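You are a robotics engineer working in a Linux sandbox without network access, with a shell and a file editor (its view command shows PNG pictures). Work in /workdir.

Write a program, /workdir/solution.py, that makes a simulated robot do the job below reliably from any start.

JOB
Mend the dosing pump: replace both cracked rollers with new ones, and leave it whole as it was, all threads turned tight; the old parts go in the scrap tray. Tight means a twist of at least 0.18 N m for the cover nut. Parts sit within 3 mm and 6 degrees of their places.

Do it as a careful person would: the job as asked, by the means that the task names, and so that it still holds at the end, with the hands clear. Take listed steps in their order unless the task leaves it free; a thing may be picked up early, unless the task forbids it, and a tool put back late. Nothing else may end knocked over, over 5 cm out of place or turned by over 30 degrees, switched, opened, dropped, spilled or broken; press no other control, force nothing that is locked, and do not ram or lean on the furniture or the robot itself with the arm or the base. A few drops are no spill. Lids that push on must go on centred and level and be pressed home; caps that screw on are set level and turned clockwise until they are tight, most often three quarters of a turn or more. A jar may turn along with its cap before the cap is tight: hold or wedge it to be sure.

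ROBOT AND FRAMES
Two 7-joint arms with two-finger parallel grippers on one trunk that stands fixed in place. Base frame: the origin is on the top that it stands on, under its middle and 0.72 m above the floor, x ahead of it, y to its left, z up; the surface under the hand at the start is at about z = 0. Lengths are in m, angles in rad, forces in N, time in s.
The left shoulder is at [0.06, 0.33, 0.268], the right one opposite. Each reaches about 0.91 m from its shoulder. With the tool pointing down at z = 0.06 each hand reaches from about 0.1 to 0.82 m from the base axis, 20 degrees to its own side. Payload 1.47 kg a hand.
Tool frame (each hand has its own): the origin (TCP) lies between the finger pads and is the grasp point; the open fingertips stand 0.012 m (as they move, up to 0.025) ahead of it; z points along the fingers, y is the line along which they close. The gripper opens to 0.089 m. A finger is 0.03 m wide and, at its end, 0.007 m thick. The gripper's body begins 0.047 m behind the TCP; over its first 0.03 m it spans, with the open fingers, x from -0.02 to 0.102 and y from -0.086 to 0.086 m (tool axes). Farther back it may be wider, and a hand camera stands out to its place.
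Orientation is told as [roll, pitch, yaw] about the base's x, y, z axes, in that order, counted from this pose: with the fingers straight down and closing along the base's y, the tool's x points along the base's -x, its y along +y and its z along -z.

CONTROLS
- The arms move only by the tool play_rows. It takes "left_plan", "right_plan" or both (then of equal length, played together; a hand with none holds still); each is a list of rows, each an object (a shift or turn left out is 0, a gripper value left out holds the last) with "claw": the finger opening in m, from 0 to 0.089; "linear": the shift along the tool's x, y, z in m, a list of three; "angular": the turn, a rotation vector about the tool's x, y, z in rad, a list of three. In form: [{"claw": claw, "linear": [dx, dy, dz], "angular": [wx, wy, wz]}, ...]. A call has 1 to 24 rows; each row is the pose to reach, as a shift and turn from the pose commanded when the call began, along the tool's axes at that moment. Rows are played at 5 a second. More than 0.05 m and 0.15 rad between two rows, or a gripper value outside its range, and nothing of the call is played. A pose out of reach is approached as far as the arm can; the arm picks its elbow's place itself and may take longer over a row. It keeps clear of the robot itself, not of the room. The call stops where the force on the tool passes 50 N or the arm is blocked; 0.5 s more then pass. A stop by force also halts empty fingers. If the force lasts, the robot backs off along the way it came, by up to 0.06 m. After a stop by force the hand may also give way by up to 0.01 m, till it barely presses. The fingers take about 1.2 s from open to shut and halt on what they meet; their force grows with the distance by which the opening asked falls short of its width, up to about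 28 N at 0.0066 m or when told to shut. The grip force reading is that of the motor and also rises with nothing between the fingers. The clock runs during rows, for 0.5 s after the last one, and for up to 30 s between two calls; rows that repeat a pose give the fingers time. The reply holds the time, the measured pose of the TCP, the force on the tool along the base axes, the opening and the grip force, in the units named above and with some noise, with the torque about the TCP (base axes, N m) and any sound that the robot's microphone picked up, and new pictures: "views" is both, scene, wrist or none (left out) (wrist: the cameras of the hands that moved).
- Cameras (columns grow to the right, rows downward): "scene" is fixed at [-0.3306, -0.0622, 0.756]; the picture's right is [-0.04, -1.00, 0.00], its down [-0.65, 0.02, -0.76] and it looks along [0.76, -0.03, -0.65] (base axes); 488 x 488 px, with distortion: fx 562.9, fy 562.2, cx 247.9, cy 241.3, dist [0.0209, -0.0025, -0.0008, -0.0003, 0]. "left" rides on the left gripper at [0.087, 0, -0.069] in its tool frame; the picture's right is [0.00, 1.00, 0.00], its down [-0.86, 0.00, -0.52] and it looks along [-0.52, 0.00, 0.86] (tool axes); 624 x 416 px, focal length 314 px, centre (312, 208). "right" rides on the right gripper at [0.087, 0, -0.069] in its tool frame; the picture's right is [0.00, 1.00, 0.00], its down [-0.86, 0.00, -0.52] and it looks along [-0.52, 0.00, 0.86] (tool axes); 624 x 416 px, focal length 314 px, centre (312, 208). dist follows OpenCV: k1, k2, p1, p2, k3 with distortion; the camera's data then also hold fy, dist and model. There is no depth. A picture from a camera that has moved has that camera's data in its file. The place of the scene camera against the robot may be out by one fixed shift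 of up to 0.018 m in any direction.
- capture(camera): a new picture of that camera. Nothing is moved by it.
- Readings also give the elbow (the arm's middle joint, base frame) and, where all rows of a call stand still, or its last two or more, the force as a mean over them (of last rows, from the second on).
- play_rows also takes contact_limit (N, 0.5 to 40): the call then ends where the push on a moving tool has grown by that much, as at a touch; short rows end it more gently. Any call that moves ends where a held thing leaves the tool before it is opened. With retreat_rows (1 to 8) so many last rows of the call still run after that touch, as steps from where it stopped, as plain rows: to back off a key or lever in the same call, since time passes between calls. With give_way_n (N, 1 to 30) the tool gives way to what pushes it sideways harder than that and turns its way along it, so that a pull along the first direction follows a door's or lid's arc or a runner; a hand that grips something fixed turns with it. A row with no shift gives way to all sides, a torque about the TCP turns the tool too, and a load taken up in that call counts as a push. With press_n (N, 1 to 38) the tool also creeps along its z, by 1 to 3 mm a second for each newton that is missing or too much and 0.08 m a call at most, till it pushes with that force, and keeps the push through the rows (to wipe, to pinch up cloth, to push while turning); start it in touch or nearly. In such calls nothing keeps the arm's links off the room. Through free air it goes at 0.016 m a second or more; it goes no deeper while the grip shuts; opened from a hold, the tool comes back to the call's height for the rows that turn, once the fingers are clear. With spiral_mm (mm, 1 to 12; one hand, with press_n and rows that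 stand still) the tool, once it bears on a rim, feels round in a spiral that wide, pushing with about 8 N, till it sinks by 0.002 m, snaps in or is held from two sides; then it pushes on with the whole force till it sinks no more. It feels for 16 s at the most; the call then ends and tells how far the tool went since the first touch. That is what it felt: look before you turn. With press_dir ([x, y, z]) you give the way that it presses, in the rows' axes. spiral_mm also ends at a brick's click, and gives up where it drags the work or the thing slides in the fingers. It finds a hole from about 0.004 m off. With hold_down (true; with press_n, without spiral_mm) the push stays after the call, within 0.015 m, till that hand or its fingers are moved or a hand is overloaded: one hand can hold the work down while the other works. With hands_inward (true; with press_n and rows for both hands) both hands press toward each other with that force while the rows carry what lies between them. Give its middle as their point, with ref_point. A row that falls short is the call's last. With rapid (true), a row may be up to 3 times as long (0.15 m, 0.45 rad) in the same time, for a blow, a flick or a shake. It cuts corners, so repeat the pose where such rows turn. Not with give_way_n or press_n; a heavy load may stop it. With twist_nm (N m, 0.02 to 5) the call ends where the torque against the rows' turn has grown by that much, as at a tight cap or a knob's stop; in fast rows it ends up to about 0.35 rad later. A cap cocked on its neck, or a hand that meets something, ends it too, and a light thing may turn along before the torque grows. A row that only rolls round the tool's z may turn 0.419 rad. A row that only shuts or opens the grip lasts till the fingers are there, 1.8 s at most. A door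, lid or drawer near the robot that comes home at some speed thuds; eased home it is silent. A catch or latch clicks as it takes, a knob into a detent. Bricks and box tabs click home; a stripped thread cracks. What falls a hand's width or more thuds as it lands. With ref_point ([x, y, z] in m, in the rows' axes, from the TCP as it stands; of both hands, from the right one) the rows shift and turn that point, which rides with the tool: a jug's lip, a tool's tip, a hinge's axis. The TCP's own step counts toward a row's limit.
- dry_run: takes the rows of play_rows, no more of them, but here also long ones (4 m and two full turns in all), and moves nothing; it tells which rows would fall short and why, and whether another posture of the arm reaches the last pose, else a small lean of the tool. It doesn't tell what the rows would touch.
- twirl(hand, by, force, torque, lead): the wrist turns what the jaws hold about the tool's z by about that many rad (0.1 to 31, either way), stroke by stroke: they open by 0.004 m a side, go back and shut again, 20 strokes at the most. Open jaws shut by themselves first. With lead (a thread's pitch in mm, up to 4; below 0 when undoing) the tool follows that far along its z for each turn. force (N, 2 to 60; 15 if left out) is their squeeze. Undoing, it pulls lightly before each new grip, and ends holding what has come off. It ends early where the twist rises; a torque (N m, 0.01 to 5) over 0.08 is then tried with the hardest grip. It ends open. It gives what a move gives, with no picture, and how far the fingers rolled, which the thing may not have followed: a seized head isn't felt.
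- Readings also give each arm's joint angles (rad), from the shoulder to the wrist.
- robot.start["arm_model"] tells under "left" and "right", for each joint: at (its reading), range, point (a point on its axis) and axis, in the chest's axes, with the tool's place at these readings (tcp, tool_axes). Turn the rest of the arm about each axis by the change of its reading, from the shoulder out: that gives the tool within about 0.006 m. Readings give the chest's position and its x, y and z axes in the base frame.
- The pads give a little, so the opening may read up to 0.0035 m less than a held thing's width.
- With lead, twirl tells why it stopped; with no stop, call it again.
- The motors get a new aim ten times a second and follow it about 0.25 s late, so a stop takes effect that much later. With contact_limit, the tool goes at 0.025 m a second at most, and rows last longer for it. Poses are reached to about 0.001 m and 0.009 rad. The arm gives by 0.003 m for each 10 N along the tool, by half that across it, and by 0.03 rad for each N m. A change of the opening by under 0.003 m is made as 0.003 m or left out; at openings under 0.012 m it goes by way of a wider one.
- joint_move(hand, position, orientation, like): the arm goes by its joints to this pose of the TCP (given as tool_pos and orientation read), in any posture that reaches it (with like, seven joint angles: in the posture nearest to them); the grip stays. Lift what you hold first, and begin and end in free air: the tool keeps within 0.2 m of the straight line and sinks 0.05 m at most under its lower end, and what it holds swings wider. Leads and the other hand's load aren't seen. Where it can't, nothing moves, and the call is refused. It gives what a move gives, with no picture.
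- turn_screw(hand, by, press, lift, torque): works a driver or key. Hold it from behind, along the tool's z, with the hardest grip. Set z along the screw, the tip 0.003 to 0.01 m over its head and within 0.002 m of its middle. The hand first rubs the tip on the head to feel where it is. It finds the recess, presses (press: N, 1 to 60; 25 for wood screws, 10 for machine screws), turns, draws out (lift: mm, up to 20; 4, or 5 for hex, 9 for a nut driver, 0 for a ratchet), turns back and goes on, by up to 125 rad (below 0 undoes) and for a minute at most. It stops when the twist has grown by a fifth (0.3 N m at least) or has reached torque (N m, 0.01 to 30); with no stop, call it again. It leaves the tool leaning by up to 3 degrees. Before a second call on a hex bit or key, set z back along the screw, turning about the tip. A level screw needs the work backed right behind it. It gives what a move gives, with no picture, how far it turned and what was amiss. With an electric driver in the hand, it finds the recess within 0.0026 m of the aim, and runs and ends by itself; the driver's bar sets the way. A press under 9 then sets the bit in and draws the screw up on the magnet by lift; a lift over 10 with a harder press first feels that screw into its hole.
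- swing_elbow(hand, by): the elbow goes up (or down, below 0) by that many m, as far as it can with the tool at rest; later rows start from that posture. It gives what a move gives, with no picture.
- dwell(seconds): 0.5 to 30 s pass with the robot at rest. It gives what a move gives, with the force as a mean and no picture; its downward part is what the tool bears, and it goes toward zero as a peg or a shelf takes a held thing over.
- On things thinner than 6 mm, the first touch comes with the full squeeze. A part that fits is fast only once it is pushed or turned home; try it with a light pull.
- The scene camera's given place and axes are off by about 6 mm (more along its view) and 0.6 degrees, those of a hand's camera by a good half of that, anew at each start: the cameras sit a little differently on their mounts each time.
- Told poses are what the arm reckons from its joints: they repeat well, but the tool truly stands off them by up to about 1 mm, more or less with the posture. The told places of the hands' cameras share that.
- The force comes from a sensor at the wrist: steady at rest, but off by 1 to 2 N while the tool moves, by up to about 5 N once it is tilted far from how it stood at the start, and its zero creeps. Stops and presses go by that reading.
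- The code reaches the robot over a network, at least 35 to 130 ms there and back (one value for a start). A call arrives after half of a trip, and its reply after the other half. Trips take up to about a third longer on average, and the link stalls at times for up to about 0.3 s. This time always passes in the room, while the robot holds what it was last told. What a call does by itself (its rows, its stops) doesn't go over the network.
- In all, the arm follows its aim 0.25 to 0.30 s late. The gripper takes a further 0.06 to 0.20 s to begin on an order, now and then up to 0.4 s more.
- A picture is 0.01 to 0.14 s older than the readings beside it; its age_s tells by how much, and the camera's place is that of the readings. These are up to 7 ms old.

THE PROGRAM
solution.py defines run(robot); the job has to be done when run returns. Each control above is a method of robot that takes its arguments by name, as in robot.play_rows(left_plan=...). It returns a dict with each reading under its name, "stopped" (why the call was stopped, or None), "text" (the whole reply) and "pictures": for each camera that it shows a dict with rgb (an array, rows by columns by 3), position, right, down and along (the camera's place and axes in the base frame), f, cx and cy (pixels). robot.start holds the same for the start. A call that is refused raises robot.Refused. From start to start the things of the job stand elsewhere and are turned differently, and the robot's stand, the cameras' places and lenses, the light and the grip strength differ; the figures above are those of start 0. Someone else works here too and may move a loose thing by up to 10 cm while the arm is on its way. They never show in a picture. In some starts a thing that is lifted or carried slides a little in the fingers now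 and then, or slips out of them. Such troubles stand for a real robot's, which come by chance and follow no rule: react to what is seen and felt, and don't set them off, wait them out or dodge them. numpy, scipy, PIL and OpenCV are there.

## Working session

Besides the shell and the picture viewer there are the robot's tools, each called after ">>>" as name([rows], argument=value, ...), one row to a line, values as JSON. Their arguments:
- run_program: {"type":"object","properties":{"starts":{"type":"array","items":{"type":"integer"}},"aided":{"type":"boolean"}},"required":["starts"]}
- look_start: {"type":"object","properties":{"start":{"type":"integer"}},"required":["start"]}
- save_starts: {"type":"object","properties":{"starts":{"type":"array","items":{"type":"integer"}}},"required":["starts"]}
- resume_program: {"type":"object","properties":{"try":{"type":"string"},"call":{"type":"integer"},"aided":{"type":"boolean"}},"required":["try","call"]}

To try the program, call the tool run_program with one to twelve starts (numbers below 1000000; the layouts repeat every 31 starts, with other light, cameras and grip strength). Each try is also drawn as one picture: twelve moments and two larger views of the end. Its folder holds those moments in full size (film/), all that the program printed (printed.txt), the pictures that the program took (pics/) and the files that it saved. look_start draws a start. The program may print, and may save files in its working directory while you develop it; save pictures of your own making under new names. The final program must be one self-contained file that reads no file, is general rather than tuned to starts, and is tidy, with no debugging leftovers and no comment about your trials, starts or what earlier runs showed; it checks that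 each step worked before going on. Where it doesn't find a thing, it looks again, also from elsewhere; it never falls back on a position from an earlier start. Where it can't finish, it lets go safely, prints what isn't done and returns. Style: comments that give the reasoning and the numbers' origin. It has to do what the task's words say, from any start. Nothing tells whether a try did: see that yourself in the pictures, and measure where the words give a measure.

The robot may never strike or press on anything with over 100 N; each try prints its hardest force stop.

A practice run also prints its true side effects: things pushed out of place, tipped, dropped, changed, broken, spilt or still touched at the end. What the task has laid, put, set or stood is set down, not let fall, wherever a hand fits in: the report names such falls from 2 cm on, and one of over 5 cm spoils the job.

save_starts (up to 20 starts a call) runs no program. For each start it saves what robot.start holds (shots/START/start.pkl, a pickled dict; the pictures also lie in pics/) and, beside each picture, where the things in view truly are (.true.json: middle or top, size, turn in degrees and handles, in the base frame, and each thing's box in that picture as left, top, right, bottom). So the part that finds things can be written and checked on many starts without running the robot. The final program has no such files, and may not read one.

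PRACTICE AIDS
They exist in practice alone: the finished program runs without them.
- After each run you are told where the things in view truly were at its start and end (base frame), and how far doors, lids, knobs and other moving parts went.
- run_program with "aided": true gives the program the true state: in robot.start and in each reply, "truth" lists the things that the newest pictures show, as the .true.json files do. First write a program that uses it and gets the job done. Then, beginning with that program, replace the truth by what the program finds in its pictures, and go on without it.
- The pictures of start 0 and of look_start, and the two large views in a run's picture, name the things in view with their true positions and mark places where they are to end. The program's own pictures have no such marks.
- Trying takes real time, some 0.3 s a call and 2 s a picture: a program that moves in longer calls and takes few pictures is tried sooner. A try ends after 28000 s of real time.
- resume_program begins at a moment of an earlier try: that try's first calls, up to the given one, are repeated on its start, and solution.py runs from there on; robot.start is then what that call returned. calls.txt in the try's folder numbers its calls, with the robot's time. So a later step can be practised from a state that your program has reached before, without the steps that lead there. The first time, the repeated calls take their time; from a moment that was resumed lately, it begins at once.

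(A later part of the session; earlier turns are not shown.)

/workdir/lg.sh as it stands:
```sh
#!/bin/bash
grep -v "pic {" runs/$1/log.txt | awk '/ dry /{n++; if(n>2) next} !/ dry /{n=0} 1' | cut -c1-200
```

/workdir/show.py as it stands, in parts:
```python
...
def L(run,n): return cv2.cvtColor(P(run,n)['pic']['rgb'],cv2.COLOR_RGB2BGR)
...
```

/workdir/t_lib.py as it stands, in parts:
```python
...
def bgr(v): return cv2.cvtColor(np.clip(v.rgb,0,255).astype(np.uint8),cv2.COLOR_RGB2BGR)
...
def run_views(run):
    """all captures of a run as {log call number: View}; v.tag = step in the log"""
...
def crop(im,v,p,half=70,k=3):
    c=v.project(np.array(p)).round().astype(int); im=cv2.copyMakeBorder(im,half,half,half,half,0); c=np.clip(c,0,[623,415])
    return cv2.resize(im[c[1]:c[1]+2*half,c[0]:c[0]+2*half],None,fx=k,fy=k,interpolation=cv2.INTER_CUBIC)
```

```bash
cd /workdir && for f in runs/03[5-9]_*/log.txt runs/04[0-5]_*/log.txt; do awk -v f=$f '/joint_move \[|REFUSED/{ if (NR>12) {print f, substr(prev,1,150); print "    ", substr($0,1,150)} } /approach ->/{prev=$0}' $f; done | head -70
```

```text
runs/037_start207/log.txt [276 468s]   approach -> ([98.0, -193.0, 300.0], -128, (-0.29), (0.0), 'room', [40.0, 40.0, 40.0], 'q', [1.4, -0.0, -0.0, 1.9, 0.2, 1.0, 2.2])
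     [281 471s] REFUSED joint_move it found no way there; nothing moved
runs/037_start207/log.txt [276 468s]   approach -> ([98.0, -193.0, 300.0], -128, (-0.29), (0.0), 'room', [40.0, 40.0, 40.0], 'q', [1.4, -0.0, -0.0, 1.9, 0.2, 1.0, 2.2])
     [282 471s] REFUSED joint_move it found no way there; nothing moved
runs/037_start207/log.txt [284 503s]   approach -> ([328.0, -599.0, 429.0], 135, (0.0), (-0.0), 'room', [40.0, 40.0, 40.0], 'q', [2.1, 0.3, -2.9, 1.7, 0.1, 1.7, -0.1])
     [285 503s] REFUSED joint_move it found no way there; nothing moved
runs/037_start207/log.txt [284 503s]   approach -> ([328.0, -599.0, 429.0], 135, (0.0), (-0.0), 'room', [40.0, 40.0, 40.0], 'q', [2.1, 0.3, -2.9, 1.7, 0.1, 1.7, -0.1])
     [287 505s]    joint_move [2.063, 0.286, -2.913, 1.744, 0.066, 1.674, -0.07]
runs/037_start207/log.txt [323 577s]   approach -> ([97.0, -193.0, 300.0], -128, (-0.29), (-0.0), 'room', [40.0, 40.0, 40.0], 'q', [1.4, -0.0, 0.1, 1.9, 0.2, 1.0, 2.2])
     [328 581s] REFUSED joint_move it found no way there; nothing moved
runs/037_start207/log.txt [323 577s]   approach -> ([97.0, -193.0, 300.0], -128, (-0.29), (-0.0), 'room', [40.0, 40.0, 40.0], 'q', [1.4, -0.0, 0.1, 1.9, 0.2, 1.0, 2.2])
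     [329 581s] REFUSED joint_move it found no way there; nothing moved
runs/037_start207/log.txt [331 612s]   approach -> ([328.0, -599.0, 430.0], 135, (0.0), (-0.0), 'room', [40.0, 40.0, 40.0], 'q', [2.1, 0.3, -3.0, 1.7, 0.1, 1.7, -0.1])
     [332 612s] REFUSED joint_move it found no way there; nothing moved
runs/037_start207/log.txt [331 612s]   approach -> ([328.0, -599.0, 430.0], 135, (0.0), (-0.0), 'room', [40.0, 40.0, 40.0], 'q', [2.1, 0.3, -3.0, 1.7, 0.1, 1.7, -0.1])
     [334 614s]    joint_move [2.1, 0.279, -2.939, 1.74, 0.058, 1.677, -0.054]
runs/037_start207/log.txt [352 684s]   approach -> ([70.0, -229.0, 45.0], -121, (-0.3), (-0.0), 'room', [2.0, 40.0, 2.0], 'q', [1.5, 0.3, 0.0, 2.1, 0.3, 0.4, 2.2])
     [374 692s] REFUSED joint_move it found no way there; nothing moved
runs/037_start207/log.txt [352 684s]   approach -> ([70.0, -229.0, 45.0], -121, (-0.3), (-0.0), 'room', [2.0, 40.0, 2.0], 'q', [1.5, 0.3, 0.0, 2.1, 0.3, 0.4, 2.2])
     [375 692s] REFUSED joint_move it found no way there; nothing moved
runs/037_start207/log.txt [377 724s]   approach -> ([329.0, -599.0, 430.0], 135, (-0.0), (-0.0), 'room', [40.0, 40.0, 40.0], 'q', [2.1, 0.3, -2.9, 1.7, 0.1, 1.7, -0.1])
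     [378 724s] REFUSED joint_move it found no way there; nothing moved
runs/037_start207/log.txt [377 724s]   approach -> ([329.0, -599.0, 430.0], 135, (-0.0), (-0.0), 'room', [40.0, 40.0, 40.0], 'q', [2.1, 0.3, -2.9, 1.7, 0.1, 1.7, -0.1])
     [380 726s]    joint_move [2.086, 0.281, -2.927, 1.74, 0.059, 1.677, -0.054]
runs/037_start207/log.txt [377 724s]   approach -> ([329.0, -599.0, 430.0], 135, (-0.0), (-0.0), 'room', [40.0, 40.0, 40.0], 'q', [2.1, 0.3, -2.9, 1.7, 0.1, 1.7, -0.1])
     [461 799s] REFUSED joint_move it found no way there; nothing moved
runs/037_start207/log.txt [377 724s]   approach -> ([329.0, -599.0, 430.0], 135, (-0.0), (-0.0), 'room', [40.0, 40.0, 40.0], 'q', [2.1, 0.3, -2.9, 1.7, 0.1, 1.7, -0.1])
     [462 799s] REFUSED joint_move it found no way there; nothing moved
runs/037_start207/log.txt [464 831s]   approach -> ([329.0, -599.0, 430.0], 135, (-0.0), (0.0), 'room', [40.0, 40.0, 40.0], 'q', [2.1, 0.3, -2.9, 1.7, 0.1, 1.7, -0.1])
     [465 831s] REFUSED joint_move it found no way there; nothing moved
runs/037_start207/log.txt [464 831s]   approach -> ([329.0, -599.0, 430.0], 135, (-0.0), (0.0), 'room', [40.0, 40.0, 40.0], 'q', [2.1, 0.3, -2.9, 1.7, 0.1, 1.7, -0.1])
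     [467 832s]    joint_move [2.072, 0.281, -2.918, 1.74, 0.063, 1.677, -0.063]
runs/037_start207/log.txt [464 831s]   approach -> ([329.0, -599.0, 430.0], 135, (-0.0), (0.0), 'room', [40.0, 40.0, 40.0], 'q', [2.1, 0.3, -2.9, 1.7, 0.1, 1.7, -0.1])
     [548 906s] REFUSED joint_move it found no way there; nothing moved
runs/037_start267/log.txt [347 602s]   approach -> ([371.0, -148.0, 300.0], 140, (-0.35), (-0.0), 'room', [40.0, 40.0, 40.0], 'q', [0.9, 0.8, 0.2, 0.6, -0.0, 2.1, 0.3])
     [349 611s]    joint_move [-0.752, -0.278, -0.024, 1.745, -0.007, 1.672, 0.009]
runs/037_start267/log.txt [368 641s]   approach -> ([391.0, -190.0, 300.0], 140, (-0.0), (0.0), 'room', [40.0, 40.0, 40.0], 'q', [-0.3, -0.5, 0.6, 2.2, 0.3, 1.4, 0.9])
     [370 650s]    joint_move [2.112, 0.278, -2.948, 1.737, 0.054, 1.681, -0.051]
runs/037_start271/log.txt [287 547s]   approach -> ([430.0, -321.0, 181.0], -100, 0, 0.0, 'room', [35.0, 40.0, 40.0], 'q', [-2.3, -0.3, 2.2, 1.9, -2.8, -1.0, 1.5])
     [289 551s]    joint_move [0.03, -0.278, -0.002, 2.471, -0.003, 0.946, 0.002]
runs/042_start218/log.txt 
     [2 342s]    joint_move [-0.756, -0.272, -0.024, 1.74, -0.007, 1.677, 0.005]
runs/043_start258/log.txt [173 333s]   approach -> ([561.0, 87.0, 300.0], 0, 0.45, 0.0, 'room', [40.0, 40.0, 40.0], 'q', [0.3, 1.0, 0.3, 0.3, -0.0, 2.2, -2.6])
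     [175 333s] REFUSED joint_move it found no way there; nothing moved
runs/043_start280/log.txt [68 130s]   approach -> ([290.0, -195.0, 28.0], 120, 0.0, 0.0, 'room', [19.0, 40.0, 40.0], 'q', [-1.4, -0.7, 2.5, 1.8, 0.5, 0.9, -0.2])
     [72 137s]    joint_move [0.38, 0.787, 0.956, 1.744, -0.75, 1.021, 0.461]
runs/044_start251/log.txt [9 9s]   approach -> ([248.0, -208.0, 380.0], 0, 0.45, 0.0, 'room', [40.0, 40.0, 40.0], 'q', [0.7, 0.7, 0.8, 0.7, -0.0, 1.9, -1.8])
     [13 18s]    joint_move [2.11, 0.281, -2.946, 1.742, 0.052, 1.677, -0.052]
runs/044_start253/log.txt [211 430s]   approach -> ([258.0, -207.0, 106.0], -20, 0, 0.0, 'room', [36.0, 40.0, 40.0], 'q', [2.8, 1.1, -2.1, 2.9, 0.9, 1.2, -3.0])
     [213 435s]    joint_move [-0.333, -1.101, 0.993, 2.934, 0.916, 1.22, -0.698]
runs/044_start256/log.txt [353 624s]   approach -> ([254.0, -134.0, 156.0], 0, 0, 0.0, 'room', [16.0, 40.0, 40.0], 'q', [0.5, 0.3, 0.8, 2.0, -0.2, 0.9, -1.8])
     [360 669s]    joint_move [-0.756, -0.274, -0.023, 1.742, -0.007, 1.676, 0.009]
runs/044_start256/log.txt [353 624s]   approach -> ([254.0, -134.0, 156.0], 0, 0, 0.0, 'room', [16.0, 40.0, 40.0], 'q', [0.5, 0.3, 0.8, 2.0, -0.2, 0.9, -1.8])
     [367 716s]    joint_move [2.114, 0.284, -2.95, 1.745, 0.056, 1.672, -0.052]
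runs/044_start256/log.txt [353 624s]   approach -> ([254.0, -134.0, 156.0], 0, 0, 0.0, 'room', [16.0, 40.0, 40.0], 'q', [0.5, 0.3, 0.8, 2.0, -0.2, 0.9, -1.8])
     [374 762s]    joint_move [-0.749, -0.276, -0.028, 1.744, -0.007, 1.676, 0.01]
runs/044_start256/log.txt [353 624s]   approach -> ([254.0, -134.0, 156.0], 0, 0, 0.0, 'room', [16.0, 40.0, 40.0], 'q', [0.5, 0.3, 0.8, 2.0, -0.2, 0.9, -1.8])
     [381 810s]    joint_move [2.11, 0.279, -2.948, 1.738, 0.052, 1.677, -0.054]
runs/044_start256/log.txt [353 624s]   approach -> ([254.0, -134.0, 156.0], 0, 0, 0.0, 'room', [16.0, 40.0, 40.0], 'q', [0.5, 0.3, 0.8, 2.0, -0.2, 0.9, -1.8])
     [389 857s]    joint_move [-0.752, -0.271, -0.028, 1.737, -0.003, 1.676, 0.002]
runs/044_start256/log.txt [353 624s]   approach -> ([254.0, -134.0, 156.0], 0, 0, 0.0, 'room', [16.0, 40.0, 40.0], 'q', [0.5, 0.3, 0.8, 2.0, -0.2, 0.9, -1.8])
     [396 903s]    joint_move [2.115, 0.278, -2.951, 1.737, 0.054, 1.679, -0.058]
runs/044_start256/log.txt [353 624s]   approach -> ([254.0, -134.0, 156.0], 0, 0, 0.0, 'room', [16.0, 40.0, 40.0], 'q', [0.5, 0.3, 0.8, 2.0, -0.2, 0.9, -1.8])
     [403 949s]    joint_move [-0.738, -0.269, -0.035, 1.737, -0.01, 1.679, 0.005]
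runs/044_start256/log.txt [353 624s]   approach -> ([254.0, -134.0, 156.0], 0, 0, 0.0, 'room', [16.0, 40.0, 40.0], 'q', [0.5, 0.3, 0.8, 2.0, -0.2, 0.9, -1.8])
     [410 994s]    joint_move [2.117, 0.278, -2.955, 1.738, 0.056, 1.679, -0.051]
runs/044_start258/log.txt [195 380s]   approach -> ([561.0, 86.0, 300.0], 0, 0.45, 0.0, 'room', [40.0, 40.0, 40.0], 'q', [0.4, 0.9, -0.2, 0.4, 0.3, 2.2, -2.7])
     [197 385s]    joint_move [0.232, -0.005, 0.222, 1.841, -0.003, 1.309, 0.0]
runs/044_start258/log.txt [434 771s]   approach -> ([286.0, 118.0, 30.0], 60, 1.0, -0.5, 'room', [25.0, 40.0, 40.0], 'q', [1.1, -1.7, -2.3, 2.9, -1.5, 0.7, -1.4])
     [438 780s]    joint_move [-0.311, -0.525, 1.103, 2.885, 0.799, 0.677, -0.562]
```

```bash
cd /workdir && ./lg.sh 045_start256 | grep -n "TESTDROP\|FAIL\|slipped" | head -20; ./lg.sh 045_start256 | awk '/TESTDROP cover/{c++} c>=1' | head -60
```

```text
70:[129 263s]   TESTDROP rotor cap z 52.2
72:[130 271s]  FAIL lay_aside the rotor cap slipped out of the fingers
73:Trying again: the rotor cap slipped out of the fingers
98:[156 319s]  FAIL lay_aside the left arm cannot get to [0.153 0.043 0.054]
151:[236 422s]   TESTDROP cracked roller z 183.5
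153:[237 427s]  FAIL scrap the cracked roller slipped out of the fingers
154:Trying again: the cracked roller slipped out of the fingers
216:[311 540s]   TESTDROP new roller z 190.5
218:[312 544s]  FAIL put_in the new roller slipped out of the fingers
219:Trying again: the new roller slipped out of the fingers
266:[368 628s]   TESTDROP rotor bar z 174.8
268:[369 633s]  FAIL put_in the rotor bar slipped out of the fingers
269:Trying again: the rotor bar slipped out of the fingers
315:[425 710s]   TESTDROP cover z 232.4
317:[426 715s]  FAIL put_in the cover slipped out of the fingers
318:Trying again: the cover slipped out of the fingers
344:[461 760s]  FAIL search the cover is not to be seen
365:[488 788s]  FAIL search the cover is not to be seen
386:[515 816s]  FAIL search the cover is not to be seen
407:[542 845s]  FAIL search the cover is not to be seen
[425 710s]   TESTDROP cover z 232.4
[426 715s]    play_rows {} test drop [] p [296.5, 161.6, 230.9] F [0.4, -0.1, -0.2] w 0.0
[426 715s]  FAIL put_in the cover slipped out of the fingers
Trying again: the cover slipped out of the fingers
[426 715s] search cover
[430 725s]   approach -> ([386.0, 162.0, 300.0], 0, 0.45, 0.0, 'room', [40.0, 40.0, 40.0], 'q', [2.0, -0.4, -1.4, 1.8, -0.1, 1.7, -2.4])
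[431 725s]   suspects -> []
[432 726s]    swing_elbow [1.904, -0.26, -1.396, 1.848, -0.021, 1.728, -2.571]
[432 726s]    swing_elbow {'hand': 'left', 'by': 0.15} None ['left hand out of reach, approached as far as the arm can: row 1'] p [386.2, 161.8, 300.3] F [0.4, 0.1, 0.1] w 0.0399
[436 732s]    swing_elbow [1.176, -0.302, -0.147, 2.14, -0.049, 1.302, 0.04]
[436 732s]    swing_elbow {'hand': 'left', 'by': 0.15} None ['left hand out of reach, approached as far as the arm can: row 1'] p [269.1, 0.4, 299.9] F [0.5, 0.1, -0.5] w 0.0399
[438 736s]   approach -> ([296.0, 162.0, 300.0], 0, 0.45, 0.0, 'room', [40.0, 40.0, 40.0], 'q', [1.7, -0.7, -1.0, 2.1, -0.2, 1.7, -2.2])
[439 736s]   suspects -> []
[440 738s]    swing_elbow [0.66, -0.312, -0.185, 2.135, 0.161, 1.714, -2.655]
[440 738s]    swing_elbow {'hand': 'left', 'by': 0.15} None ['left hand out of reach, approached as far as the arm can: row 1'] p [296.1, 161.8, 299.7] F [0.5, 0.4, -0.5] w 0.0399
[442 741s]   approach -> ([263.0, -0.0, 360.0], 0, 0.45, 0.0, 'room', [40.0, 40.0, 40.0], 'q', [0.8, -0.1, 0.0, 1.7, 0.3, 1.8, -2.3])
[443 741s]   suspects -> []
[445 744s]   approach -> ([257.0, -217.0, 360.0], 0, 0.45, 0.0, 'room', [40.0, 40.0, 40.0], 'q', [1.0, 0.7, 0.2, 0.7, 0.3, 1.9, -1.9])
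[446 744s]   suspects -> []
[448 748s]   approach -> ([296.0, 179.0, 360.0], 0, 0.45, 0.0, 'room', [40.0, 40.0, 40.0], 'q', [0.6, -0.3, -0.2, 2.0, 0.1, 1.9, -2.7])
[449 748s]   suspects -> []
[451 751s]   approach -> ([230.0, 0.0, 360.0], 0, 0.45, 0.0, 'room', [40.0, 40.0, 40.0], 'q', [0.8, -0.1, 0.1, 1.8, 0.4, 1.8, -2.3])
[452 751s]   suspects -> []
[454 754s]   approach -> ([413.0, -1.0, 360.0], 0, 0.45, 0.0, 'room', [40.0, 40.0, 40.0], 'q', [0.6, 0.4, -0.0, 1.2, 0.3, 2.0, -2.5])
[455 754s]   suspects -> []
[457 757s]   approach -> ([375.0, -132.0, 360.0], 0, 0.45, 0.0, 'room', [40.0, 40.0, 40.0], 'q', [0.8, 0.8, 0.1, 0.6, 0.3, 2.1, -2.2])
[458 757s]   suspects -> []
[460 760s]   approach -> ([230.0, -230.0, 360.0], 0, 0.45, 0.0, 'room', [40.0, 40.0, 40.0], 'q', [1.0, 0.7, 0.2, 0.8, 0.3, 1.9, -1.9])
[461 760s]   suspects -> []
[461 760s]  FAIL search the cover is not to be seen
Trying again: the cover is not to be seen
[461 760s] search cover
[463 764s]   approach -> ([386.0, 162.0, 300.0], 0, 0.45, 0.0, 'room', [40.0, 40.0, 40.0], 'q', [0.5, -0.0, -0.2, 1.8, 0.2, 1.7, -2.8])
[464 764s]   suspects -> [([356.0, 498.0, 67.0], (0.23))]
[466 767s]   approach -> ([296.0, 162.0, 300.0], 0, 0.45, 0.0, 'room', [40.0, 40.0, 40.0], 'q', [0.6, -0.3, -0.2, 2.1, 0.2, 1.7, -2.7])
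[467 767s]   suspects -> []
[469 770s]   approach -> ([263.0, -0.0, 360.0], 0, 0.45, 0.0, 'room', [40.0, 40.0, 40.0], 'q', [0.8, -0.1, 0.0, 1.8, 0.3, 1.8, -2.3])
[470 770s]   suspects -> []
[472 773s]   approach -> ([257.0, -217.0, 360.0], 0, 0.45, 0.0, 'room', [40.0, 40.0, 40.0], 'q', [1.0, 0.7, 0.2, 0.7, 0.3, 1.9, -1.9])
[473 773s]   suspects -> []
[475 777s]   approach -> ([296.0, 179.0, 360.0], 0, 0.45, 0.0, 'room', [40.0, 40.0, 40.0], 'q', [0.6, -0.3, -0.2, 2.0, 0.1, 1.9, -2.7])
[476 777s]   suspects -> []
[478 780s]   approach -> ([230.0, 0.0, 360.0], 0, 0.45, 0.0, 'room', [40.0, 40.0, 40.0], 'q', [0.8, -0.2, 0.1, 1.8, 0.4, 1.8, -2.3])
[479 780s]   suspects -> []
[481 783s]   approach -> ([413.0, -1.0, 360.0], 0, 0.45, 0.0, 'room', [40.0, 40.0, 40.0], 'q', [0.6, 0.4, 0.0, 1.2, 0.3, 2.0, -2.5])
[482 783s]   suspects -> []
[484 785s]   approach -> ([375.0, -132.0, 360.0], 0, 0.45, 0.0, 'room', [40.0, 40.0, 40.0], 'q', [0.8, 0.8, 0.1, 0.6, 0.3, 2.1, -2.2])
[485 785s]   suspects -> []
[487 788s]   approach -> ([230.0, -230.0, 360.0], 0, 0.45, 0.0, 'room', [40.0, 40.0, 40.0], 'q', [1.0, 0.7, 0.2, 0.7, 0.3, 1.9, -1.9])
[488 788s]   suspects -> []
[488 788s]  FAIL search the cover is not to be seen
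Trying again: the cover is not to be seen
[488 788s] search cover
[490 793s]   approach -> ([386.0, 162.0, 300.0], 0, 0.45, 0.0, 'room', [40.0, 40.0, 40.0], 'q', [0.5, -0.0, -0.2, 1.8, 0.2, 1.7, -2.8])
[491 793s]   suspects -> []
[493 795s]   approach -> ([296.0, 162.0, 300.0], 0, 0.45, 0.0, 'room', [40.0, 40.0, 40.0], 'q', [0.6, -0.3, -0.2, 2.1, 0.2, 1.7, -2.7])
[494 795s]   suspects -> []
[496 798s]   approach -> ([263.0, -0.0, 360.0], 0, 0.45, 0.0, 'room', [40.0, 40.0, 40.0], 'q', [0.8, -0.1, 0.0, 1.7, 0.3, 1.8, -2.3])
[497 798s]   suspects -> []
[499 801s]   approach -> ([257.0, -217.0, 360.0], 0, 0.45, 0.0, 'room', [40.0, 40.0, 40.0], 'q', [1.0, 0.7, 0.2, 0.7, 0.3, 1.9, -1.9])
```

```bash
cd /workdir && grep -h "play_rows" runs/0[34]*/log.txt | grep -v "test drop\|as much as\|out of reach\|heard" | sed 's/.*play_rows//' | cut -c1-170 | head -30
```

```text
 {'twist_nm': 0.1} stopped in row 14 (left hand): the torque grew by the amount asked; the commanded pose is now the measured one [] p [261.8, -88.0, 136.6] F [-0.2, -2.0
 {'twist_nm': 0.1} stopped in row 3 (left hand): the torque grew by the amount asked; the commanded pose is now the measured one [] p [263.1, -211.7, 137.3] F [1.0, -1.1,
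 row 10 steps farther than a row can; nothing moved
 row 10 steps farther than a row can; nothing moved
 row 10 steps farther than a row can; nothing moved
 row 10 steps farther than a row can; nothing moved
 {'twist_nm': 0.1} stopped in row 13 (left hand): the torque grew by the amount asked; the commanded pose is now the measured one [] p [263.1, -87.9, 136.5] F [2.5, -0.4,
 {'twist_nm': 0.1} stopped in row 13 (left hand): the torque grew by the amount asked; the commanded pose is now the measured one [] p [260.8, -211.9, 137.5] F [-2.0, 1.0
 {'twist_nm': 0.1} stopped in row 2 (left hand): the torque grew by the amount asked; the commanded pose is now the measured one [] p [262.0, -211.7, 137.2] F [1.7, -0.2,
 {} stopped in row 7 (right hand): the arm was blocked (forearm on something outside); the commanded pose is now the measured one [] p [255.2, 129.4, 380.2] F [-0.5, -0.8
 {'press_n': 6, 'spiral_mm': 4} stopped in row 5 (left hand): it sank and bears again, or is held from two sides; the commanded pose is now the measured one [] p [221.9, 
 {'twist_nm': 0.1} stopped in row 13 (left hand): the torque grew by the amount asked; the commanded pose is now the measured one [] p [263.4, -87.3, 136.6] F [1.7, 1.2, 
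 {'twist_nm': 0.1} stopped in row 3 (left hand): the torque grew by the amount asked; the commanded pose is now the measured one [] p [262.6, -211.2, 137.4] F [0.2, -0.7,
 {'contact_limit': 3} stopped in row 2 (left hand): the arm was blocked (forearm on something outside); the commanded pose is now the measured one [] p [92.2, 162.9, 76.5
 {'twist_nm': 0.1} stopped in row 14 (left hand): the torque grew by the amount asked; the commanded pose is now the measured one [] p [161.3, -38.8, 137.0] F [-1.1, 0.0,
 {'twist_nm': 0.1} stopped in row 13 (left hand): the torque grew by the amount asked; the commanded pose is now the measured one [] p [160.8, -162.7, 136.4] F [-0.2, 0.7
 {'press_n': 6, 'spiral_mm': 4} stopped in row 5 (left hand): it sank and bears again, or is held from two sides; the commanded pose is now the measured one [] p [272.2, 
 {'twist_nm': 0.1} stopped in row 4 (left hand): the torque grew by the amount asked; the commanded pose is now the measured one [] p [262.5, -187.5, 136.9] F [-0.2, -0.6
 {'twist_nm': 0.1} stopped in row 3 (left hand): the torque grew by the amount asked; the commanded pose is now the measured one [] p [262.7, -311.0, 137.8] F [0.7, 0.9, 
 {} stopped in row 3 (left hand): the force on the tool passed its limit at 50 N (the readings are from after the stop); the commanded pose is now the measured one [] p [
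 {'press_n': 6, 'spiral_mm': 4} stopped in row 5 (right hand): it sank and bears again, or is held from two sides; the commanded pose is now the measured one [] p [369.1,
 {'press_n': 6, 'spiral_mm': 4} stopped in row 5 (right hand): it sank and bears again, or is held from two sides; the commanded pose is now the measured one [] p [318.0,
 {'twist_nm': 0.1} stopped in row 8 (right hand): the torque grew by the amount asked; the commanded pose is now the measured one [] p [318.2, -230.6, 136.9] F [-0.7, -0.
 {'twist_nm': 0.1} stopped in row 14 (right hand): the torque grew by the amount asked; the commanded pose is now the measured one [] p [406.3, -318.0, 137.0] F [1.2, 0.3
 {'press_n': 6, 'spiral_mm': 4} stopped in row 5 (right hand): it sank and bears again, or is held from two sides; the commanded pose is now the measured one [] p [354.8,
 {'twist_nm': 0.1} stopped in row 9 (right hand): the torque grew by the amount asked; the commanded pose is now the measured one [] p [317.6, -230.9, 137.2] F [0.8, 0.0,
 {'twist_nm': 0.1} stopped in row 12 (right hand): the torque grew by the amount asked; the commanded pose is now the measured one [] p [405.1, -319.4, 137.0] F [0.0, 0.1
 {'twist_nm': 0.1} stopped in row 2 (right hand): the torque grew by the amount asked; the commanded pose is now the measured one [] p [405.6, -319.1, 136.6] F [1.3, 0.4,
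 {'press_n': 6, 'spiral_mm': 4} stopped in row 5 (right hand): it sank and bears again, or is held from two sides; the commanded pose is now the measured one [] p [353.7,
 {'press_n': 6, 'spiral_mm': 4} stopped in row 5 (right hand): it sank and bears again, or is held from two sides; the commanded pose is now the measured one [] p [316.5,
```

```bash
cd /workdir && ./lg.sh 045_start256 | sed -n 300,316p;  grep -n "^42[3-6] " runs/045_start256/calls.txt; for f in $(grep -l "slipped" runs/0[234]*/log.txt); do awk -v f=$f '/TESTDROP/{td=NR} /FAIL.*slipped/{ if (NR-td>4) print f, substr(p,1,230) } {p=$0}' $f; done | head -30
```

```text
[405 685s]   close_on -> ([-0.5, 0.0, 14.2], 'err [0.6, -1.2, -0.0] tilt 0 dyaw -79', 0.0175)
[406 687s] put_in rotor cap
[408 690s]   approach -> ([273.0, -151.0, 115.0], 90, 0.0, 0.0, 'room', [3.0, 40.0, 40.0], 'q', [1.0, 0.3, 0.1, 2.0, -0.0, 0.9, -0.4])
[409 690s]   seen check_grip [0.3, 1.0, 0.0] 0.82 err [-0.5, -0.9, -0.3] tilt 0 dyaw -60
[410 692s]    play_rows {'contact_limit': 4} stopped in row 5 (left hand): the force on the tool changed by as much as w ['heard: snap'] p [272.1, -151.1, 114.7] F [0.8, -1.5, -0.9] w 0.0175
[410 692s]   lower -> (1.5, 'F', [0.8, -1.5, -0.9])
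[414 697s]   seen shows [-0.4, -0.4, 0.0] 1.0 err [0.5, -0.5, 0.0] tilt 0 dyaw 9
[414 697s] pick_up cover
[414 697s]   ranked 2 of 2 0.0 s
[417 704s]   approach -> ([326.0, 440.0, 86.0], -90, 0.0, 0.0, 'room', [40.0, 40.0, 40.0], 'q', [-0.1, -0.5, -0.3, 2.8, -0.2, 0.8, 1.3])
[418 704s]   recognise -> (True, [327.4, 439.4, 74.0], 'err [1.4, -0.6, 0.0] tilt 0 dyaw -1')
[420 708s]   lower -> (-1.7, 'F', [0.4, 0.1, 0.0])
[421 708s]   seen shows [-0.1, 0.4, 0.0] 0.96 err [1.4, -0.6, 0.0] tilt 0 dyaw -1
[422 709s]   close_on -> ([-0.2, -0.0, 10.4], 'err [1.4, -0.6, 0.0] tilt 0 dyaw -1', 0.0119)
[423 710s] put_in cover
[425 710s]   TESTDROP cover z 232.4
[426 715s]    play_rows {} test drop [] p [296.5, 161.6, 230.9] F [0.4, -0.1, -0.2] w 0.0
423:423 710.3 s play_rows
424:424 710.5 s dry_run
425:425 713.8 s play_rows
426:426 715.0 s play_rows
runs/022_start109/log.txt [266 457s]    play_rows {} stopped in row 9 (right hand): the held thing left the tool; the commanded pose is now the measured one ['heard: thud'] p [330.2, -380.3, 235.8] F [-0.5, 0.0, 0.1] w 0.0
runs/022_start122/log.txt [138 236s]    play_rows {} stopped in row 15 (left hand): the held thing left the tool; the commanded pose is now the measured one ['heard: thud'] p [286.4, -255.4, 54.8] F [-0.1, -0.1, 0.2] w 0.0
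runs/023_start135/log.txt [116 228s]    play_rows {'contact_limit': 25} stopped in row 10 (left hand): the held thing left the tool; the commanded pose is now the measured one [] p [261.8, -250.7, 182.8] F [-0.1, -0.5, -0.4] w 0.0
runs/026_start160/log.txt [200 393s]    play_rows {} stopped in row 9 (right hand): the held thing left the tool; the commanded pose is now the measured one ['heard: thud'] p [312.5, -456.9, 238.9] F [-0.4, 0.0, 0.1] w 0.0
runs/026_start168/log.txt [154 285s]    play_rows {} stopped in row 22 (left hand): the held thing left the tool; the commanded pose is now the measured one ['heard: thud'] p [120.7, -147.7, 186.9] F [0.0, 0.0, -0.6] w 0.0
runs/026_start169/log.txt [63 123s]   park -> ('right', [328.7, -598.8, 429.8], [2.117, 0.283, -2.953, 1.744, 0.054, 1.674, -0.056])
runs/027_start207/log.txt [127 223s]    play_rows {} stopped in row 12 (left hand): the held thing left the tool; the commanded pose is now the measured one ['heard: thud'] p [159.6, 5.1, 129.6] F [-0.2, -0.1, 0.4] w 0.0
runs/028_start218/log.txt [412 589s]    play_rows {} stopped in row 16 (left hand): the held thing left the tool; the commanded pose is now the measured one ['heard: thud'] p [312.9, -156.6, 155.2] F [1.5, -0.1, -0.6] w 0.0
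runs/028_start221/log.txt [62 122s]    play_rows {} stopped in row 8 (left hand): the held thing left the tool; the commanded pose is now the measured one ['heard: thud'] p [346.4, 48.7, 183.2] F [0.0, 0.3, 0.3] w 0.0
runs/028_start238/log.txt [371 727s]    play_rows {} stopped in row 24 (right hand): the held thing left the tool; the commanded pose is now the measured one [] p [279.3, -56.2, 220.4] F [-0.5, 0.7, 0.3] w 0.0
runs/028_start238/log.txt [371 727s]  FAIL lay_aside the new roller slipped out of the fingers
runs/028_start238/log.txt [374 738s]   park -> ('right', [328.9, -599.1, 430.4], [2.119, 0.278, -2.951, 1.737, 0.049, 1.679, -0.049])
runs/028_start246/log.txt [55 111s]    swing_elbow {'hand': 'left', 'by': 0.15} None ['left hand out of reach, approached as far as the arm can: row 1'] p [161.3, -88.8, 167.4] F [-0.1, 0.2, 0.0] w 0.026
runs/028_start246/log.txt [272 481s]    play_rows {} stopped in row 3 (left hand): the held thing left the tool; the commanded pose is now the measured one [] p [248.3, -266.1, 50.0] F [-0.2, 0.6, 0.0] w 0.0
runs/031_start251/log.txt [69 134s]    play_rows {} stopped in row 5 (left hand): the held thing left the tool; the commanded pose is now the measured one ['heard: thud'] p [362.1, -47.9, 183.0] F [-0.3, 0.1, 0.3] w 0.0
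runs/044_start218/log.txt [203 443s]    play_rows {'contact_limit': 25} stopped in row 6 (left hand): the held thing left the tool; the commanded pose is now the measured one [] p [162.3, -99.7, 164.6] F [0.0, -0.2, 0.0] w 0.0
runs/044_start302/log.txt [405 787s]    play_rows {} stopped in row 10 (right hand): the held thing left the tool; the commanded pose is now the measured one ['heard: thud'] p [363.3, -432.3, 177.7] F [-0.4, 0.3, 0.5] w 0.0
```

```bash
cd /workdir && ./lg.sh 045_start308 | grep -v "swing_elbow\| dry \|ranked" | awk '/TESTDROP new roller|TESTDROP cracked/{c++} c>=1' | grep -v "approach ->" | cut -c1-190 | head -130
```

```text
[268 482s]   TESTDROP new roller z 190.6
[269 487s]    play_rows {} test drop [] p [170.8, -129.6, 130.0] F [0.0, 0.1, -0.1] w 0.0
[269 487s]  FAIL put_in the new roller slipped out of the fingers
Trying again: the new roller slipped out of the fingers
[269 487s] search new roller
[273 493s]   suspects -> [([143.0, -216.0, 63.0], (0.96)), ([59.0, -265.0, 92.0], (0.94)), ([227.0, -151.0, 63.0], (0.9)), ([176.0, -225.0, 63.0], (0.84))]
[291 524s]   examine -> (3, [129.0, -213.0, 47.0], 'tilt', 75, 'merit', (0.67), 'err [118.1, -322.5, 23.4] tilt 0 dyaw 25')
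[347 541s]   examine -> (2, [63.0, -257.0, 103.0], 'tilt', 77, 'merit', (0.74), 'err [52.1, -365.9, 78.8] tilt 0 dyaw 25')
[357 560s]   examine -> (3, [228.0, -152.0, 50.0], 'tilt', 80, 'merit', (0.66), 'err [-132.9, -105.4, 26.4] tilt 180 dyaw -57')
[360 565s]   suspects -> [([78.0, -271.0, 24.0], (1.06)), ([9.0, -49.0, 64.0], (0.93)), ([145.0, -215.0, 63.0], (0.92)), ([53.0, -264.0, 91.0], (0.91))]
[413 592s]   examine -> (2, [73.0, -278.0, 1.0], 'tilt', 52, 'merit', (0.65), 'err [62.3, -387.0, -22.8] tilt 0 dyaw 25')
[451 610s]   examine -> (2, [11.0, -51.0, 67.0], 'tilt', 84, 'merit', (0.61), 'err [-0.3, -160.2, 43.4] tilt 0 dyaw 25')
[506 628s]   examine -> (2, [9.0, -300.0, 68.0], 'tilt', 59, 'merit', (0.69), 'err [-2.3, -408.5, 43.7] tilt 0 dyaw 25')
[509 637s]   suspects -> [([168.0, -58.0, 24.0], (1.49)), ([77.0, -270.0, 23.0], (1.06)), ([141.0, -210.0, 63.0], (1.01)), ([50.0, -270.0, 24.0], (0.87))]
[518 662s]   examine -> (3, [172.0, -60.0, 8.0], 'tilt', 85, 'merit', (0.85), 'err [160.8, -168.7, -16.3] tilt 0 dyaw 25')
[557 679s]   examine -> (4, [47.0, -278.0, 14.0], 'tilt', 72, 'merit', (0.71), 'err [36.0, -386.8, -10.3] tilt 0 dyaw 25')
[614 701s]   examine -> (4, [32.0, -283.0, 38.0], 'tilt', 86, 'merit', (0.7), 'err [21.1, -391.8, 14.5] tilt 0 dyaw 25')
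[617 711s]   suspects -> [([60.0, 58.0, 13.0], (0.88)), ([87.0, -270.0, 91.0], (0.81)), ([75.0, -270.0, 107.0], (0.79)), ([118.0, -181.0, 87.0], (0.76))]
[620 724s]   examine -> (4, [57.0, 61.0, 12.0], 'tilt', 84, 'merit', (0.72), 'err [45.8, -48.0, -12.3] tilt 0 dyaw 25')
[648 735s]   examine -> (2, [99.0, -276.0, 135.0], 'tilt', 3, 'merit', (0.5), 'err [88.3, -384.9, 110.6] tilt 0 dyaw 25')
[671 764s]   examine -> (3, [114.0, -175.0, 72.0], 'tilt', 52, 'merit', (0.78), 'err [103.0, -284.2, 47.6] tilt 0 dyaw 25')
[676 777s]   suspects -> [([169.0, -51.0, 24.0], (1.62)), ([147.0, -189.0, 82.0], (1.16)), ([360.0, -53.0, 13.0], (0.97)), ([359.0, -49.0, 13.0], (0.95))]
[697 810s]   examine -> (3, [131.0, -210.0, 62.0], 'tilt', 72, 'merit', (0.65), 'err [120.0, -318.8, 37.9] tilt 0 dyaw 25')
[700 816s]   examine -> (3, [361.0, -53.0, 12.0], 'tilt', 30, 'merit', (0.61), 'err [0.0, -6.3, -11.5] tilt 180 dyaw -57')
[709 828s]   examine -> (3, [139.0, -135.0, 49.0], 'tilt', 85, 'merit', (0.74), 'err [-222.3, -88.2, 25.3] tilt 180 dyaw -57')
[712 833s]   suspects -> [([168.0, -59.0, 24.0], (1.4)), ([141.0, -209.0, 63.0], (0.94)), ([36.0, -265.0, 63.0], (0.86)), ([35.0, -273.0, 103.0], (0.82))]
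[742 849s]   examine -> (4, [26.0, -281.0, 87.0], 'tilt', 61, 'merit', (0.43), 'err [15.0, -390.1, 63.3] tilt 0 dyaw 25')
[756 862s]   examine -> (2, [114.0, -287.0, 147.0], 'tilt', 27, 'merit', (0.61), 'err [102.8, -395.8, 123.1] tilt 0 dyaw 25')
[765 876s]   examine -> (3, [140.0, -132.0, 53.0], 'tilt', 90, 'merit', (0.75), 'err [129.4, -241.0, 28.7] tilt 0 dyaw 25')
[769 885s]   suspects -> [([171.0, -60.0, 24.0], (1.42)), ([80.0, -275.0, 24.0], (1.01)), ([146.0, -210.0, 63.0], (0.95)), ([63.0, -260.0, 77.0], (0.82))]
[780 911s]   examine -> (3, [142.0, -132.0, 49.0], 'tilt', 79, 'merit', (0.78), 'err [-219.4, -84.8, 25.3] tilt 180 dyaw -57')
[783 916s]   suspects -> [([79.0, -265.0, 87.0], (1.12)), ([162.0, -212.0, 132.0], (1.04)), ([78.0, -272.0, 24.0], (0.98)), ([147.0, -135.0, 63.0], (0.8))]
[813 942s]   examine -> (3, [141.0, -208.0, 69.0], 'tilt', 88, 'merit', (0.54), 'err [130.1, -317.0, 45.1] tilt 0 dyaw 25')
[818 951s]   suspects -> [([59.0, 60.0, 13.0], (0.92)), ([224.0, -150.0, 63.0], (0.82)), ([118.0, -180.0, 87.0], (0.79)), ([72.0, -269.0, 101.0], (0.78))]
[828 973s]   examine -> (3, [105.0, 102.0, 14.0], 'tilt', 20, 'merit', (0.41), 'err [94.5, -6.8, -10.3] tilt 0 dyaw 25')
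[861 1002s]   examine -> (3, [156.0, -224.0, 128.0], 'tilt', 33, 'merit', (0.59), 'err [-205.0, -176.8, 103.7] tilt 180 dyaw -57')
[870 1015s]   examine -> (3, [381.0, -167.0, 3.0], 'tilt', 83, 'merit', (0.63), 'err [19.8, -119.5, -21.5] tilt 180 dyaw -57')
[870 1015s]   search -> ('astray', [171.8, -59.7, 10.0])
[870 1015s] gather new roller
[870 1015s]  FAIL gather no grip on the new roller has room
[870 1015s] make_room new roller
[870 1015s]  FAIL make_room nothing loose is in the way of the new roller
[870 1015s] prise_out new roller
[870 1015s]   tight_grips -> ((0.018), (0.026), 0, '')
[870 1015s]   tight_grips -> ((0.024), (0.032), 0, '')
[870 1015s]  FAIL prise_out no grip on the new roller has room
[870 1015s] fetch new roller
[874 1050s] park
[875 1055s]   park -> ('left', [330.2, 597.8, 431.4], [0.806, -0.752, -0.911, 1.682, -0.614, 1.916, 0.721])
[876 1060s]    joint_move [-0.754, -0.272, -0.023, 1.738, -0.007, 1.676, 0.007]
[876 1060s] gather new roller
[876 1060s]  FAIL gather no grip on the new roller has room
[876 1060s] make_room new roller
[876 1060s]  FAIL make_room nothing loose is in the way of the new roller
[876 1060s] prise_out new roller
[876 1060s]   tight_grips -> ((0.018), (0.026), 0, '')
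[876 1060s]   tight_grips -> ((0.024), (0.032), 0, '')
[876 1060s]  FAIL prise_out no grip on the new roller has room
[881 1098s] park
[883 1107s]    joint_move [2.115, 0.279, -2.951, 1.74, 0.052, 1.679, -0.049]
[883 1107s]   park -> ('right', [328.4, -598.0, 429.9], [2.115, 0.279, -2.951, 1.74, 0.052, 1.679, -0.049])
[884 1108s]  FAIL fetch the fingers cannot get at the new roller
Trying again: the fingers cannot get at the new roller
[884 1108s] gather new roller
[884 1108s]  FAIL gather no grip on the new roller has room
[884 1108s] make_room new roller
[884 1108s]  FAIL make_room nothing loose is in the way of the new roller
[884 1108s] prise_out new roller
[884 1108s]   tight_grips -> ((0.018), (0.023), 15, [-0.6, -0.6, -0.7, -0.7, -0.7])
[889 1152s]    play_rows {'contact_limit': 8} stopped in row 10 (left hand): the force on the tool changed by as much as  [] p [169.4, -40.0, 38.1] F [1.5, 2.9, -0.1] w 0.0225
[890 1153s]    play_rows {'contact_limit': 10} stopped in row 2 (left hand): the force on the tool changed by as much as w [] p [168.6, -40.4, 37.1] F [0.4, 2.7, -0.7] w 0.0227
[890 1153s]   lower -> (5.4, 'F', [0.4, 2.7, -0.7])
[891 1155s]  FAIL prise_out something is in the way of the fingers at the new roller
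Trying again: something is in the way of the fingers at the new roller
[891 1155s] search new roller
[896 1165s]   suspects -> [([79.0, -271.0, 24.0], (1.09)), ([57.0, -264.0, 91.0], (0.96)), ([67.0, -261.0, 58.0], (0.93)), ([226.0, -152.0, 63.0], (0.91))]
[924 1178s]   examine -> (2, [73.0, -276.0, 7.0], 'tilt', 45, 'merit', (0.55), 'err [61.7, -384.6, -17.4] tilt 0 dyaw 25')
[952 1186s]   examine -> (2, [51.0, -264.0, 79.0], 'tilt', 78, 'merit', (0.65), 'err [39.6, -372.7, 55.4] tilt 0 dyaw 25')
[980 1194s]   examine -> (2, [41.0, -281.0, 5.0], 'tilt', 39, 'merit', (0.66), 'err [30.1, -390.5, -18.8] tilt 0 dyaw 25')
[983 1202s]   suspects -> [([146.0, -216.0, 63.0], (0.98)), ([84.0, -266.0, 49.0], (0.98)), ([50.0, -269.0, 136.0], (0.98)), ([175.0, -224.0, 63.0], (0.93))]
[1003 1233s]   examine -> (3, [131.0, -214.0, 50.0], 'tilt', 80, 'merit', (0.75), 'err [119.9, -323.3, 26.0] tilt 0 dyaw 25')
[1081 1253s]   examine -> (2, [52.0, -264.0, 150.0], 'tilt', 68, 'merit', (0.77), 'err [41.3, -372.7, 125.7] tilt 0 dyaw 25')
[1102 1280s]   examine -> (3, [165.0, -204.0, 121.0], 'tilt', 81, 'merit', (0.54), 'err [-195.9, -157.2, 96.7] tilt 180 dyaw -57')
[1106 1286s]   suspects -> [([170.0, -58.0, 24.0], (1.15)), ([77.0, -275.0, 24.0], (1.09)), ([36.0, -264.0, 65.0], (0.88)), ([225.0, -151.0, 63.0], (0.82))]
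[1115 1309s]   examine -> (3, [171.0, -61.0, 9.0], 'tilt', 78, 'merit', (0.88), 'err [160.3, -169.6, -14.8] tilt 0 dyaw 25')
[1146 1322s]   examine -> (4, [38.0, -272.0, 56.0], 'tilt', 77, 'merit', (0.56), 'err [27.5, -380.8, 32.5] tilt 0 dyaw 25')
[1152 1336s]    play_rows {'contact_limit': 15} None ['left hand out of reach, approached as far as the arm can: row 3 (row 3: joint 6, 7 at its end (1 is at the shoulder); short by 0.03 m a
[1168 1354s]   examine -> (3, [228.0, -162.0, 49.0], 'tilt', 88, 'merit', (0.88), 'err [-133.5, -114.9, 25.2] tilt 180 dyaw -57')
[1227 1384s]   suspects -> [([173.0, -56.0, 18.0], (1.31)), ([363.0, -53.0, 13.0], (1.12)), ([364.0, -55.0, 13.0], (1.11)), ([167.0, -82.0, 125.0], (0.88))]
[1232 1399s]   examine -> (3, [361.0, -50.0, 13.0], 'tilt', 4, 'merit', (0.83), 'err [0.5, -2.7, -11.4] tilt 180 dyaw -57')
[1256 1425s]    joint_move [-0.126, -0.618, 1.225, 2.208, 0.616, 1.239, -0.497]
[1263 1434s]   examine -> (3, [141.0, -132.0, 52.0], 'tilt', 78, 'merit', (0.85), 'err [130.5, -241.1, 28.4] tilt 0 dyaw 25')
[1268 1445s]   suspects -> [([172.0, -58.0, 24.0], (1.06)), ([77.0, -271.0, 24.0], (1.03)), ([142.0, -214.0, 63.0], (1.02)), ([225.0, -153.0, 63.0], (0.84))]
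[1299 1464s]   examine -> (2, [45.0, -276.0, 5.0], 'tilt', 72, 'merit', (0.65), 'err [34.4, -384.8, -19.1] tilt 0 dyaw 25')
GUARD ABORT
```

```bash
cd /workdir && cat dev/astray.py && cat > t45.py <<'E'
from t_lib import *
pump,V=run_views('045_start308')
ks=[k for k in V if 670<k<702 or 1220<k<1233]
print(ks)
ims=[crop(bgr(V[n]),V[n],[.361,-.047,.012],60,2) for n in ks]
ims2=[crop(bgr(V[n]),V[n],[.170,-.058,.012],60,2) for n in [k for k in V if 505<k<519]]
n=max(len(ims),len(ims2))
pad=lambda L:np.hstack(L+[np.zeros_like(L[0])]*(n-len(L)))
cv2.imwrite('v/a.png',np.vstack([pad(ims),pad(ims2)]))
E
python3 t45.py
```

```text
# ---------------------------------------------------------------- parts that lie anyhow

class Lie(NamedTuple):
    """How a part lies: the middle of what is seen of it, its axes, and how well that suits the pictures (up to 2)."""

    middle: np.ndarray
    axes: np.ndarray
    merit: float = 0.0

    @property
    def tilt(self):
        return np.arccos(np.clip(self.axes[2, 2], -1, 1))

    def points(self, shape, kind):
        """The points of a shape whose origin is the centre of the part's top."""
        return self.middle + (shape + [0, 0, kind.height / 2]) @ self.axes.T

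    def floor(self, kind):
        """The height of the part's lowest point or, if it lies on something, of the highest floor: the tray's."""
        return min(self.points(kind.skin, kind)[:, 2].min(), 0.007)

    def upside_down(self):
        return self._replace(axes=self.axes * [1, -1, -1])

    def facing(self, view):
        """The cosine between the part's top and the way to the camera."""
        return self.axes[:, 2] @ (view.place - self.middle) / np.linalg.norm(view.place - self.middle)


def likeness(view, kind):
    """For each pixel, from 0 to 1, how much it has the part's colour."""
    if kind is not NEW_ROLLER:
        return view.mask(kind.colour).astype(np.float32)
    light = np.log(view.light + 10)  # its lit side is a fifth brighter than the bench, at the least
    return view.mask("white") * np.clip(6 * (light - np.log(view.background(view.light) + 10)), 0, 1)


def patches(view, kind, distance):
    """For each pixel, how much it is the middle of a patch of the part's colour and size that stands by itself."""
    scale = view.focal / distance
    image = blurred(likeness(view, kind) * view.open, 0.5 * scale * np.sqrt(kind.half.prod()))
    return image - ring_values(image, 1.8 * scale * kind.half[0])[9]


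def attitudes(kind):
    """Ways that a part may lie, close enough together for a fit to get from one of them to the truth."""
    yaws = lambda count: np.arange(count) * np.pi / count
    if kind.round:
        angles = [(0, 0)] + [(np.pi / 2, yaw) for yaw in yaws(6)] + [(0.7, 2 * yaw) for yaw in yaws(4)]
    else:
        angles = [(tilt, yaw) for tilt in (0, np.pi / 2) for yaw in yaws(8)]
    return [Rot.from_euler("xz", pair).as_matrix() for pair in angles]


class Examination:
    """Works out how a part lies from some pictures of it."""

    def __init__(self, views, kind):
        self.views, self.kind = views, kind
        self.images = [blurred(likeness(view, kind), 1.5) for view in views]

    def nestled(self, lie):
        """The lie, shifted by up to 12 mm so that most of the body has the part's colour."""
        steps = np.linspace(-0.012, 0.012, 9)
        shifts = np.stack(np.meshgrid(steps, steps, steps), -1).reshape(-1, 3)
        points = shifts[:, None] + 0.1 * lie.middle + 0.9 * lie.points(self.kind.shape[::3], self.kind)
        score = sum(view.sample(image, view.project(points)).mean(1) for view, image in zip(self.views, self.images))
        return lie._replace(middle=lie.middle + shifts[np.argmax(score - 10 * np.linalg.norm(shifts, axis=1))])

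    def filled(self, lie):
        """How much more of the part's colour lies within its outline than in a band round it."""
        shares, body = [], [lie.points(self.kind.shape, self.kind)]
        for view, image in zip(self.views, self.images):
            inner, outer = view.covered(body, 0), view.covered(body, 6)
            shares.append((2 * image[inner].sum() - image[outer].sum()) / max(inner.sum(), 1))
        return np.mean(shares)

    def fitted(self, lie, reaches):
        """Shifts and turns the model freely until its outline, and that of an end in sight, lie on the pictures' edges."""
        kind, half = self.kind, np.array([0, 0, self.kind.height / 2])
        moved = lambda x: (lie.middle + x[:3], Rot.from_rotvec(x[3:]).as_matrix() @ lie.axes)
        for reach in reaches:
            edges = []
            for view in self.views:
                outlines, facing = [(kind.shape + half, None)], lie.facing(view)
                if abs(facing) > 0.3:
                    outlines += [(shape + np.sign(facing) * half, tint) for shape, tint in kind.face]
                edges += [(view, outline_edges(view, shape, lie.middle, lie.axes, tint, reach)) for shape, tint in outlines]
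            misses = lambda pose: np.concatenate([edge_misses(view, found, *pose) for view, found in edges])
            x = least_squares(lambda x: np.concatenate([misses(moved(x)), x * [100, 100, 100, 3, 3, 3]]), np.zeros(6),
                              loss="soft_l1", f_scale=reach / 6, x_scale=[1e-3] * 3 + [0.1] * 3, max_nfev=8).x
            lie = Lie(*moved(x))
        share = (np.abs(misses(lie[:2])) < 1.0).sum() / sum(max(found[3], 0.5 * OUTLINE_POINTS) for _, found in edges)
        return lie._replace(merit=share + self.filled(lie))

    def best(self, starts, reach):
        """The best lie that fits from these starts lead to; they may be off by `reach` pixels."""
        merit = lambda lie: lie.merit
        rough = sorted((self.fitted(lie, (reach, 0.6 * reach)) for lie in starts), key=merit)
        return max((self.fitted(lie, (max(0.5 * reach, 3), 3, 3)) for lie in rough[-4:]), key=merit)

    def hollow(self, lie):
        """From 1 if the top shows a dark hole in its middle to -1 if it is plain; 0 if it is not in sight."""
        votes = [0.0]
        for view in self.views:
            if lie.facing(view) > 0.2:
                middle, rim = (view.at_points(view.light + 5, lie.points(circle(radius, 0), self.kind))
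                               for radius in (0.002, 0.7 * self.kind.radius))
                votes.append(np.clip(5 * (0.8 - np.percentile(middle, 30) / np.median(rim)), -1, 1))
        return max(votes, key=abs)

    def top_up(self, lie):
        """Gives the name of top to the closed end of a nut or cap, and to the upper side of any other part."""
        if self.kind.blind:
            wrong = self.hollow(lie) > self.hollow(lie.upside_down())
        else:
            wrong = lie.axes[2, 2] < 0
        return lie.upside_down() if wrong else lie
[671, 676, 680, 694, 697, 700, 1227, 1232]
```

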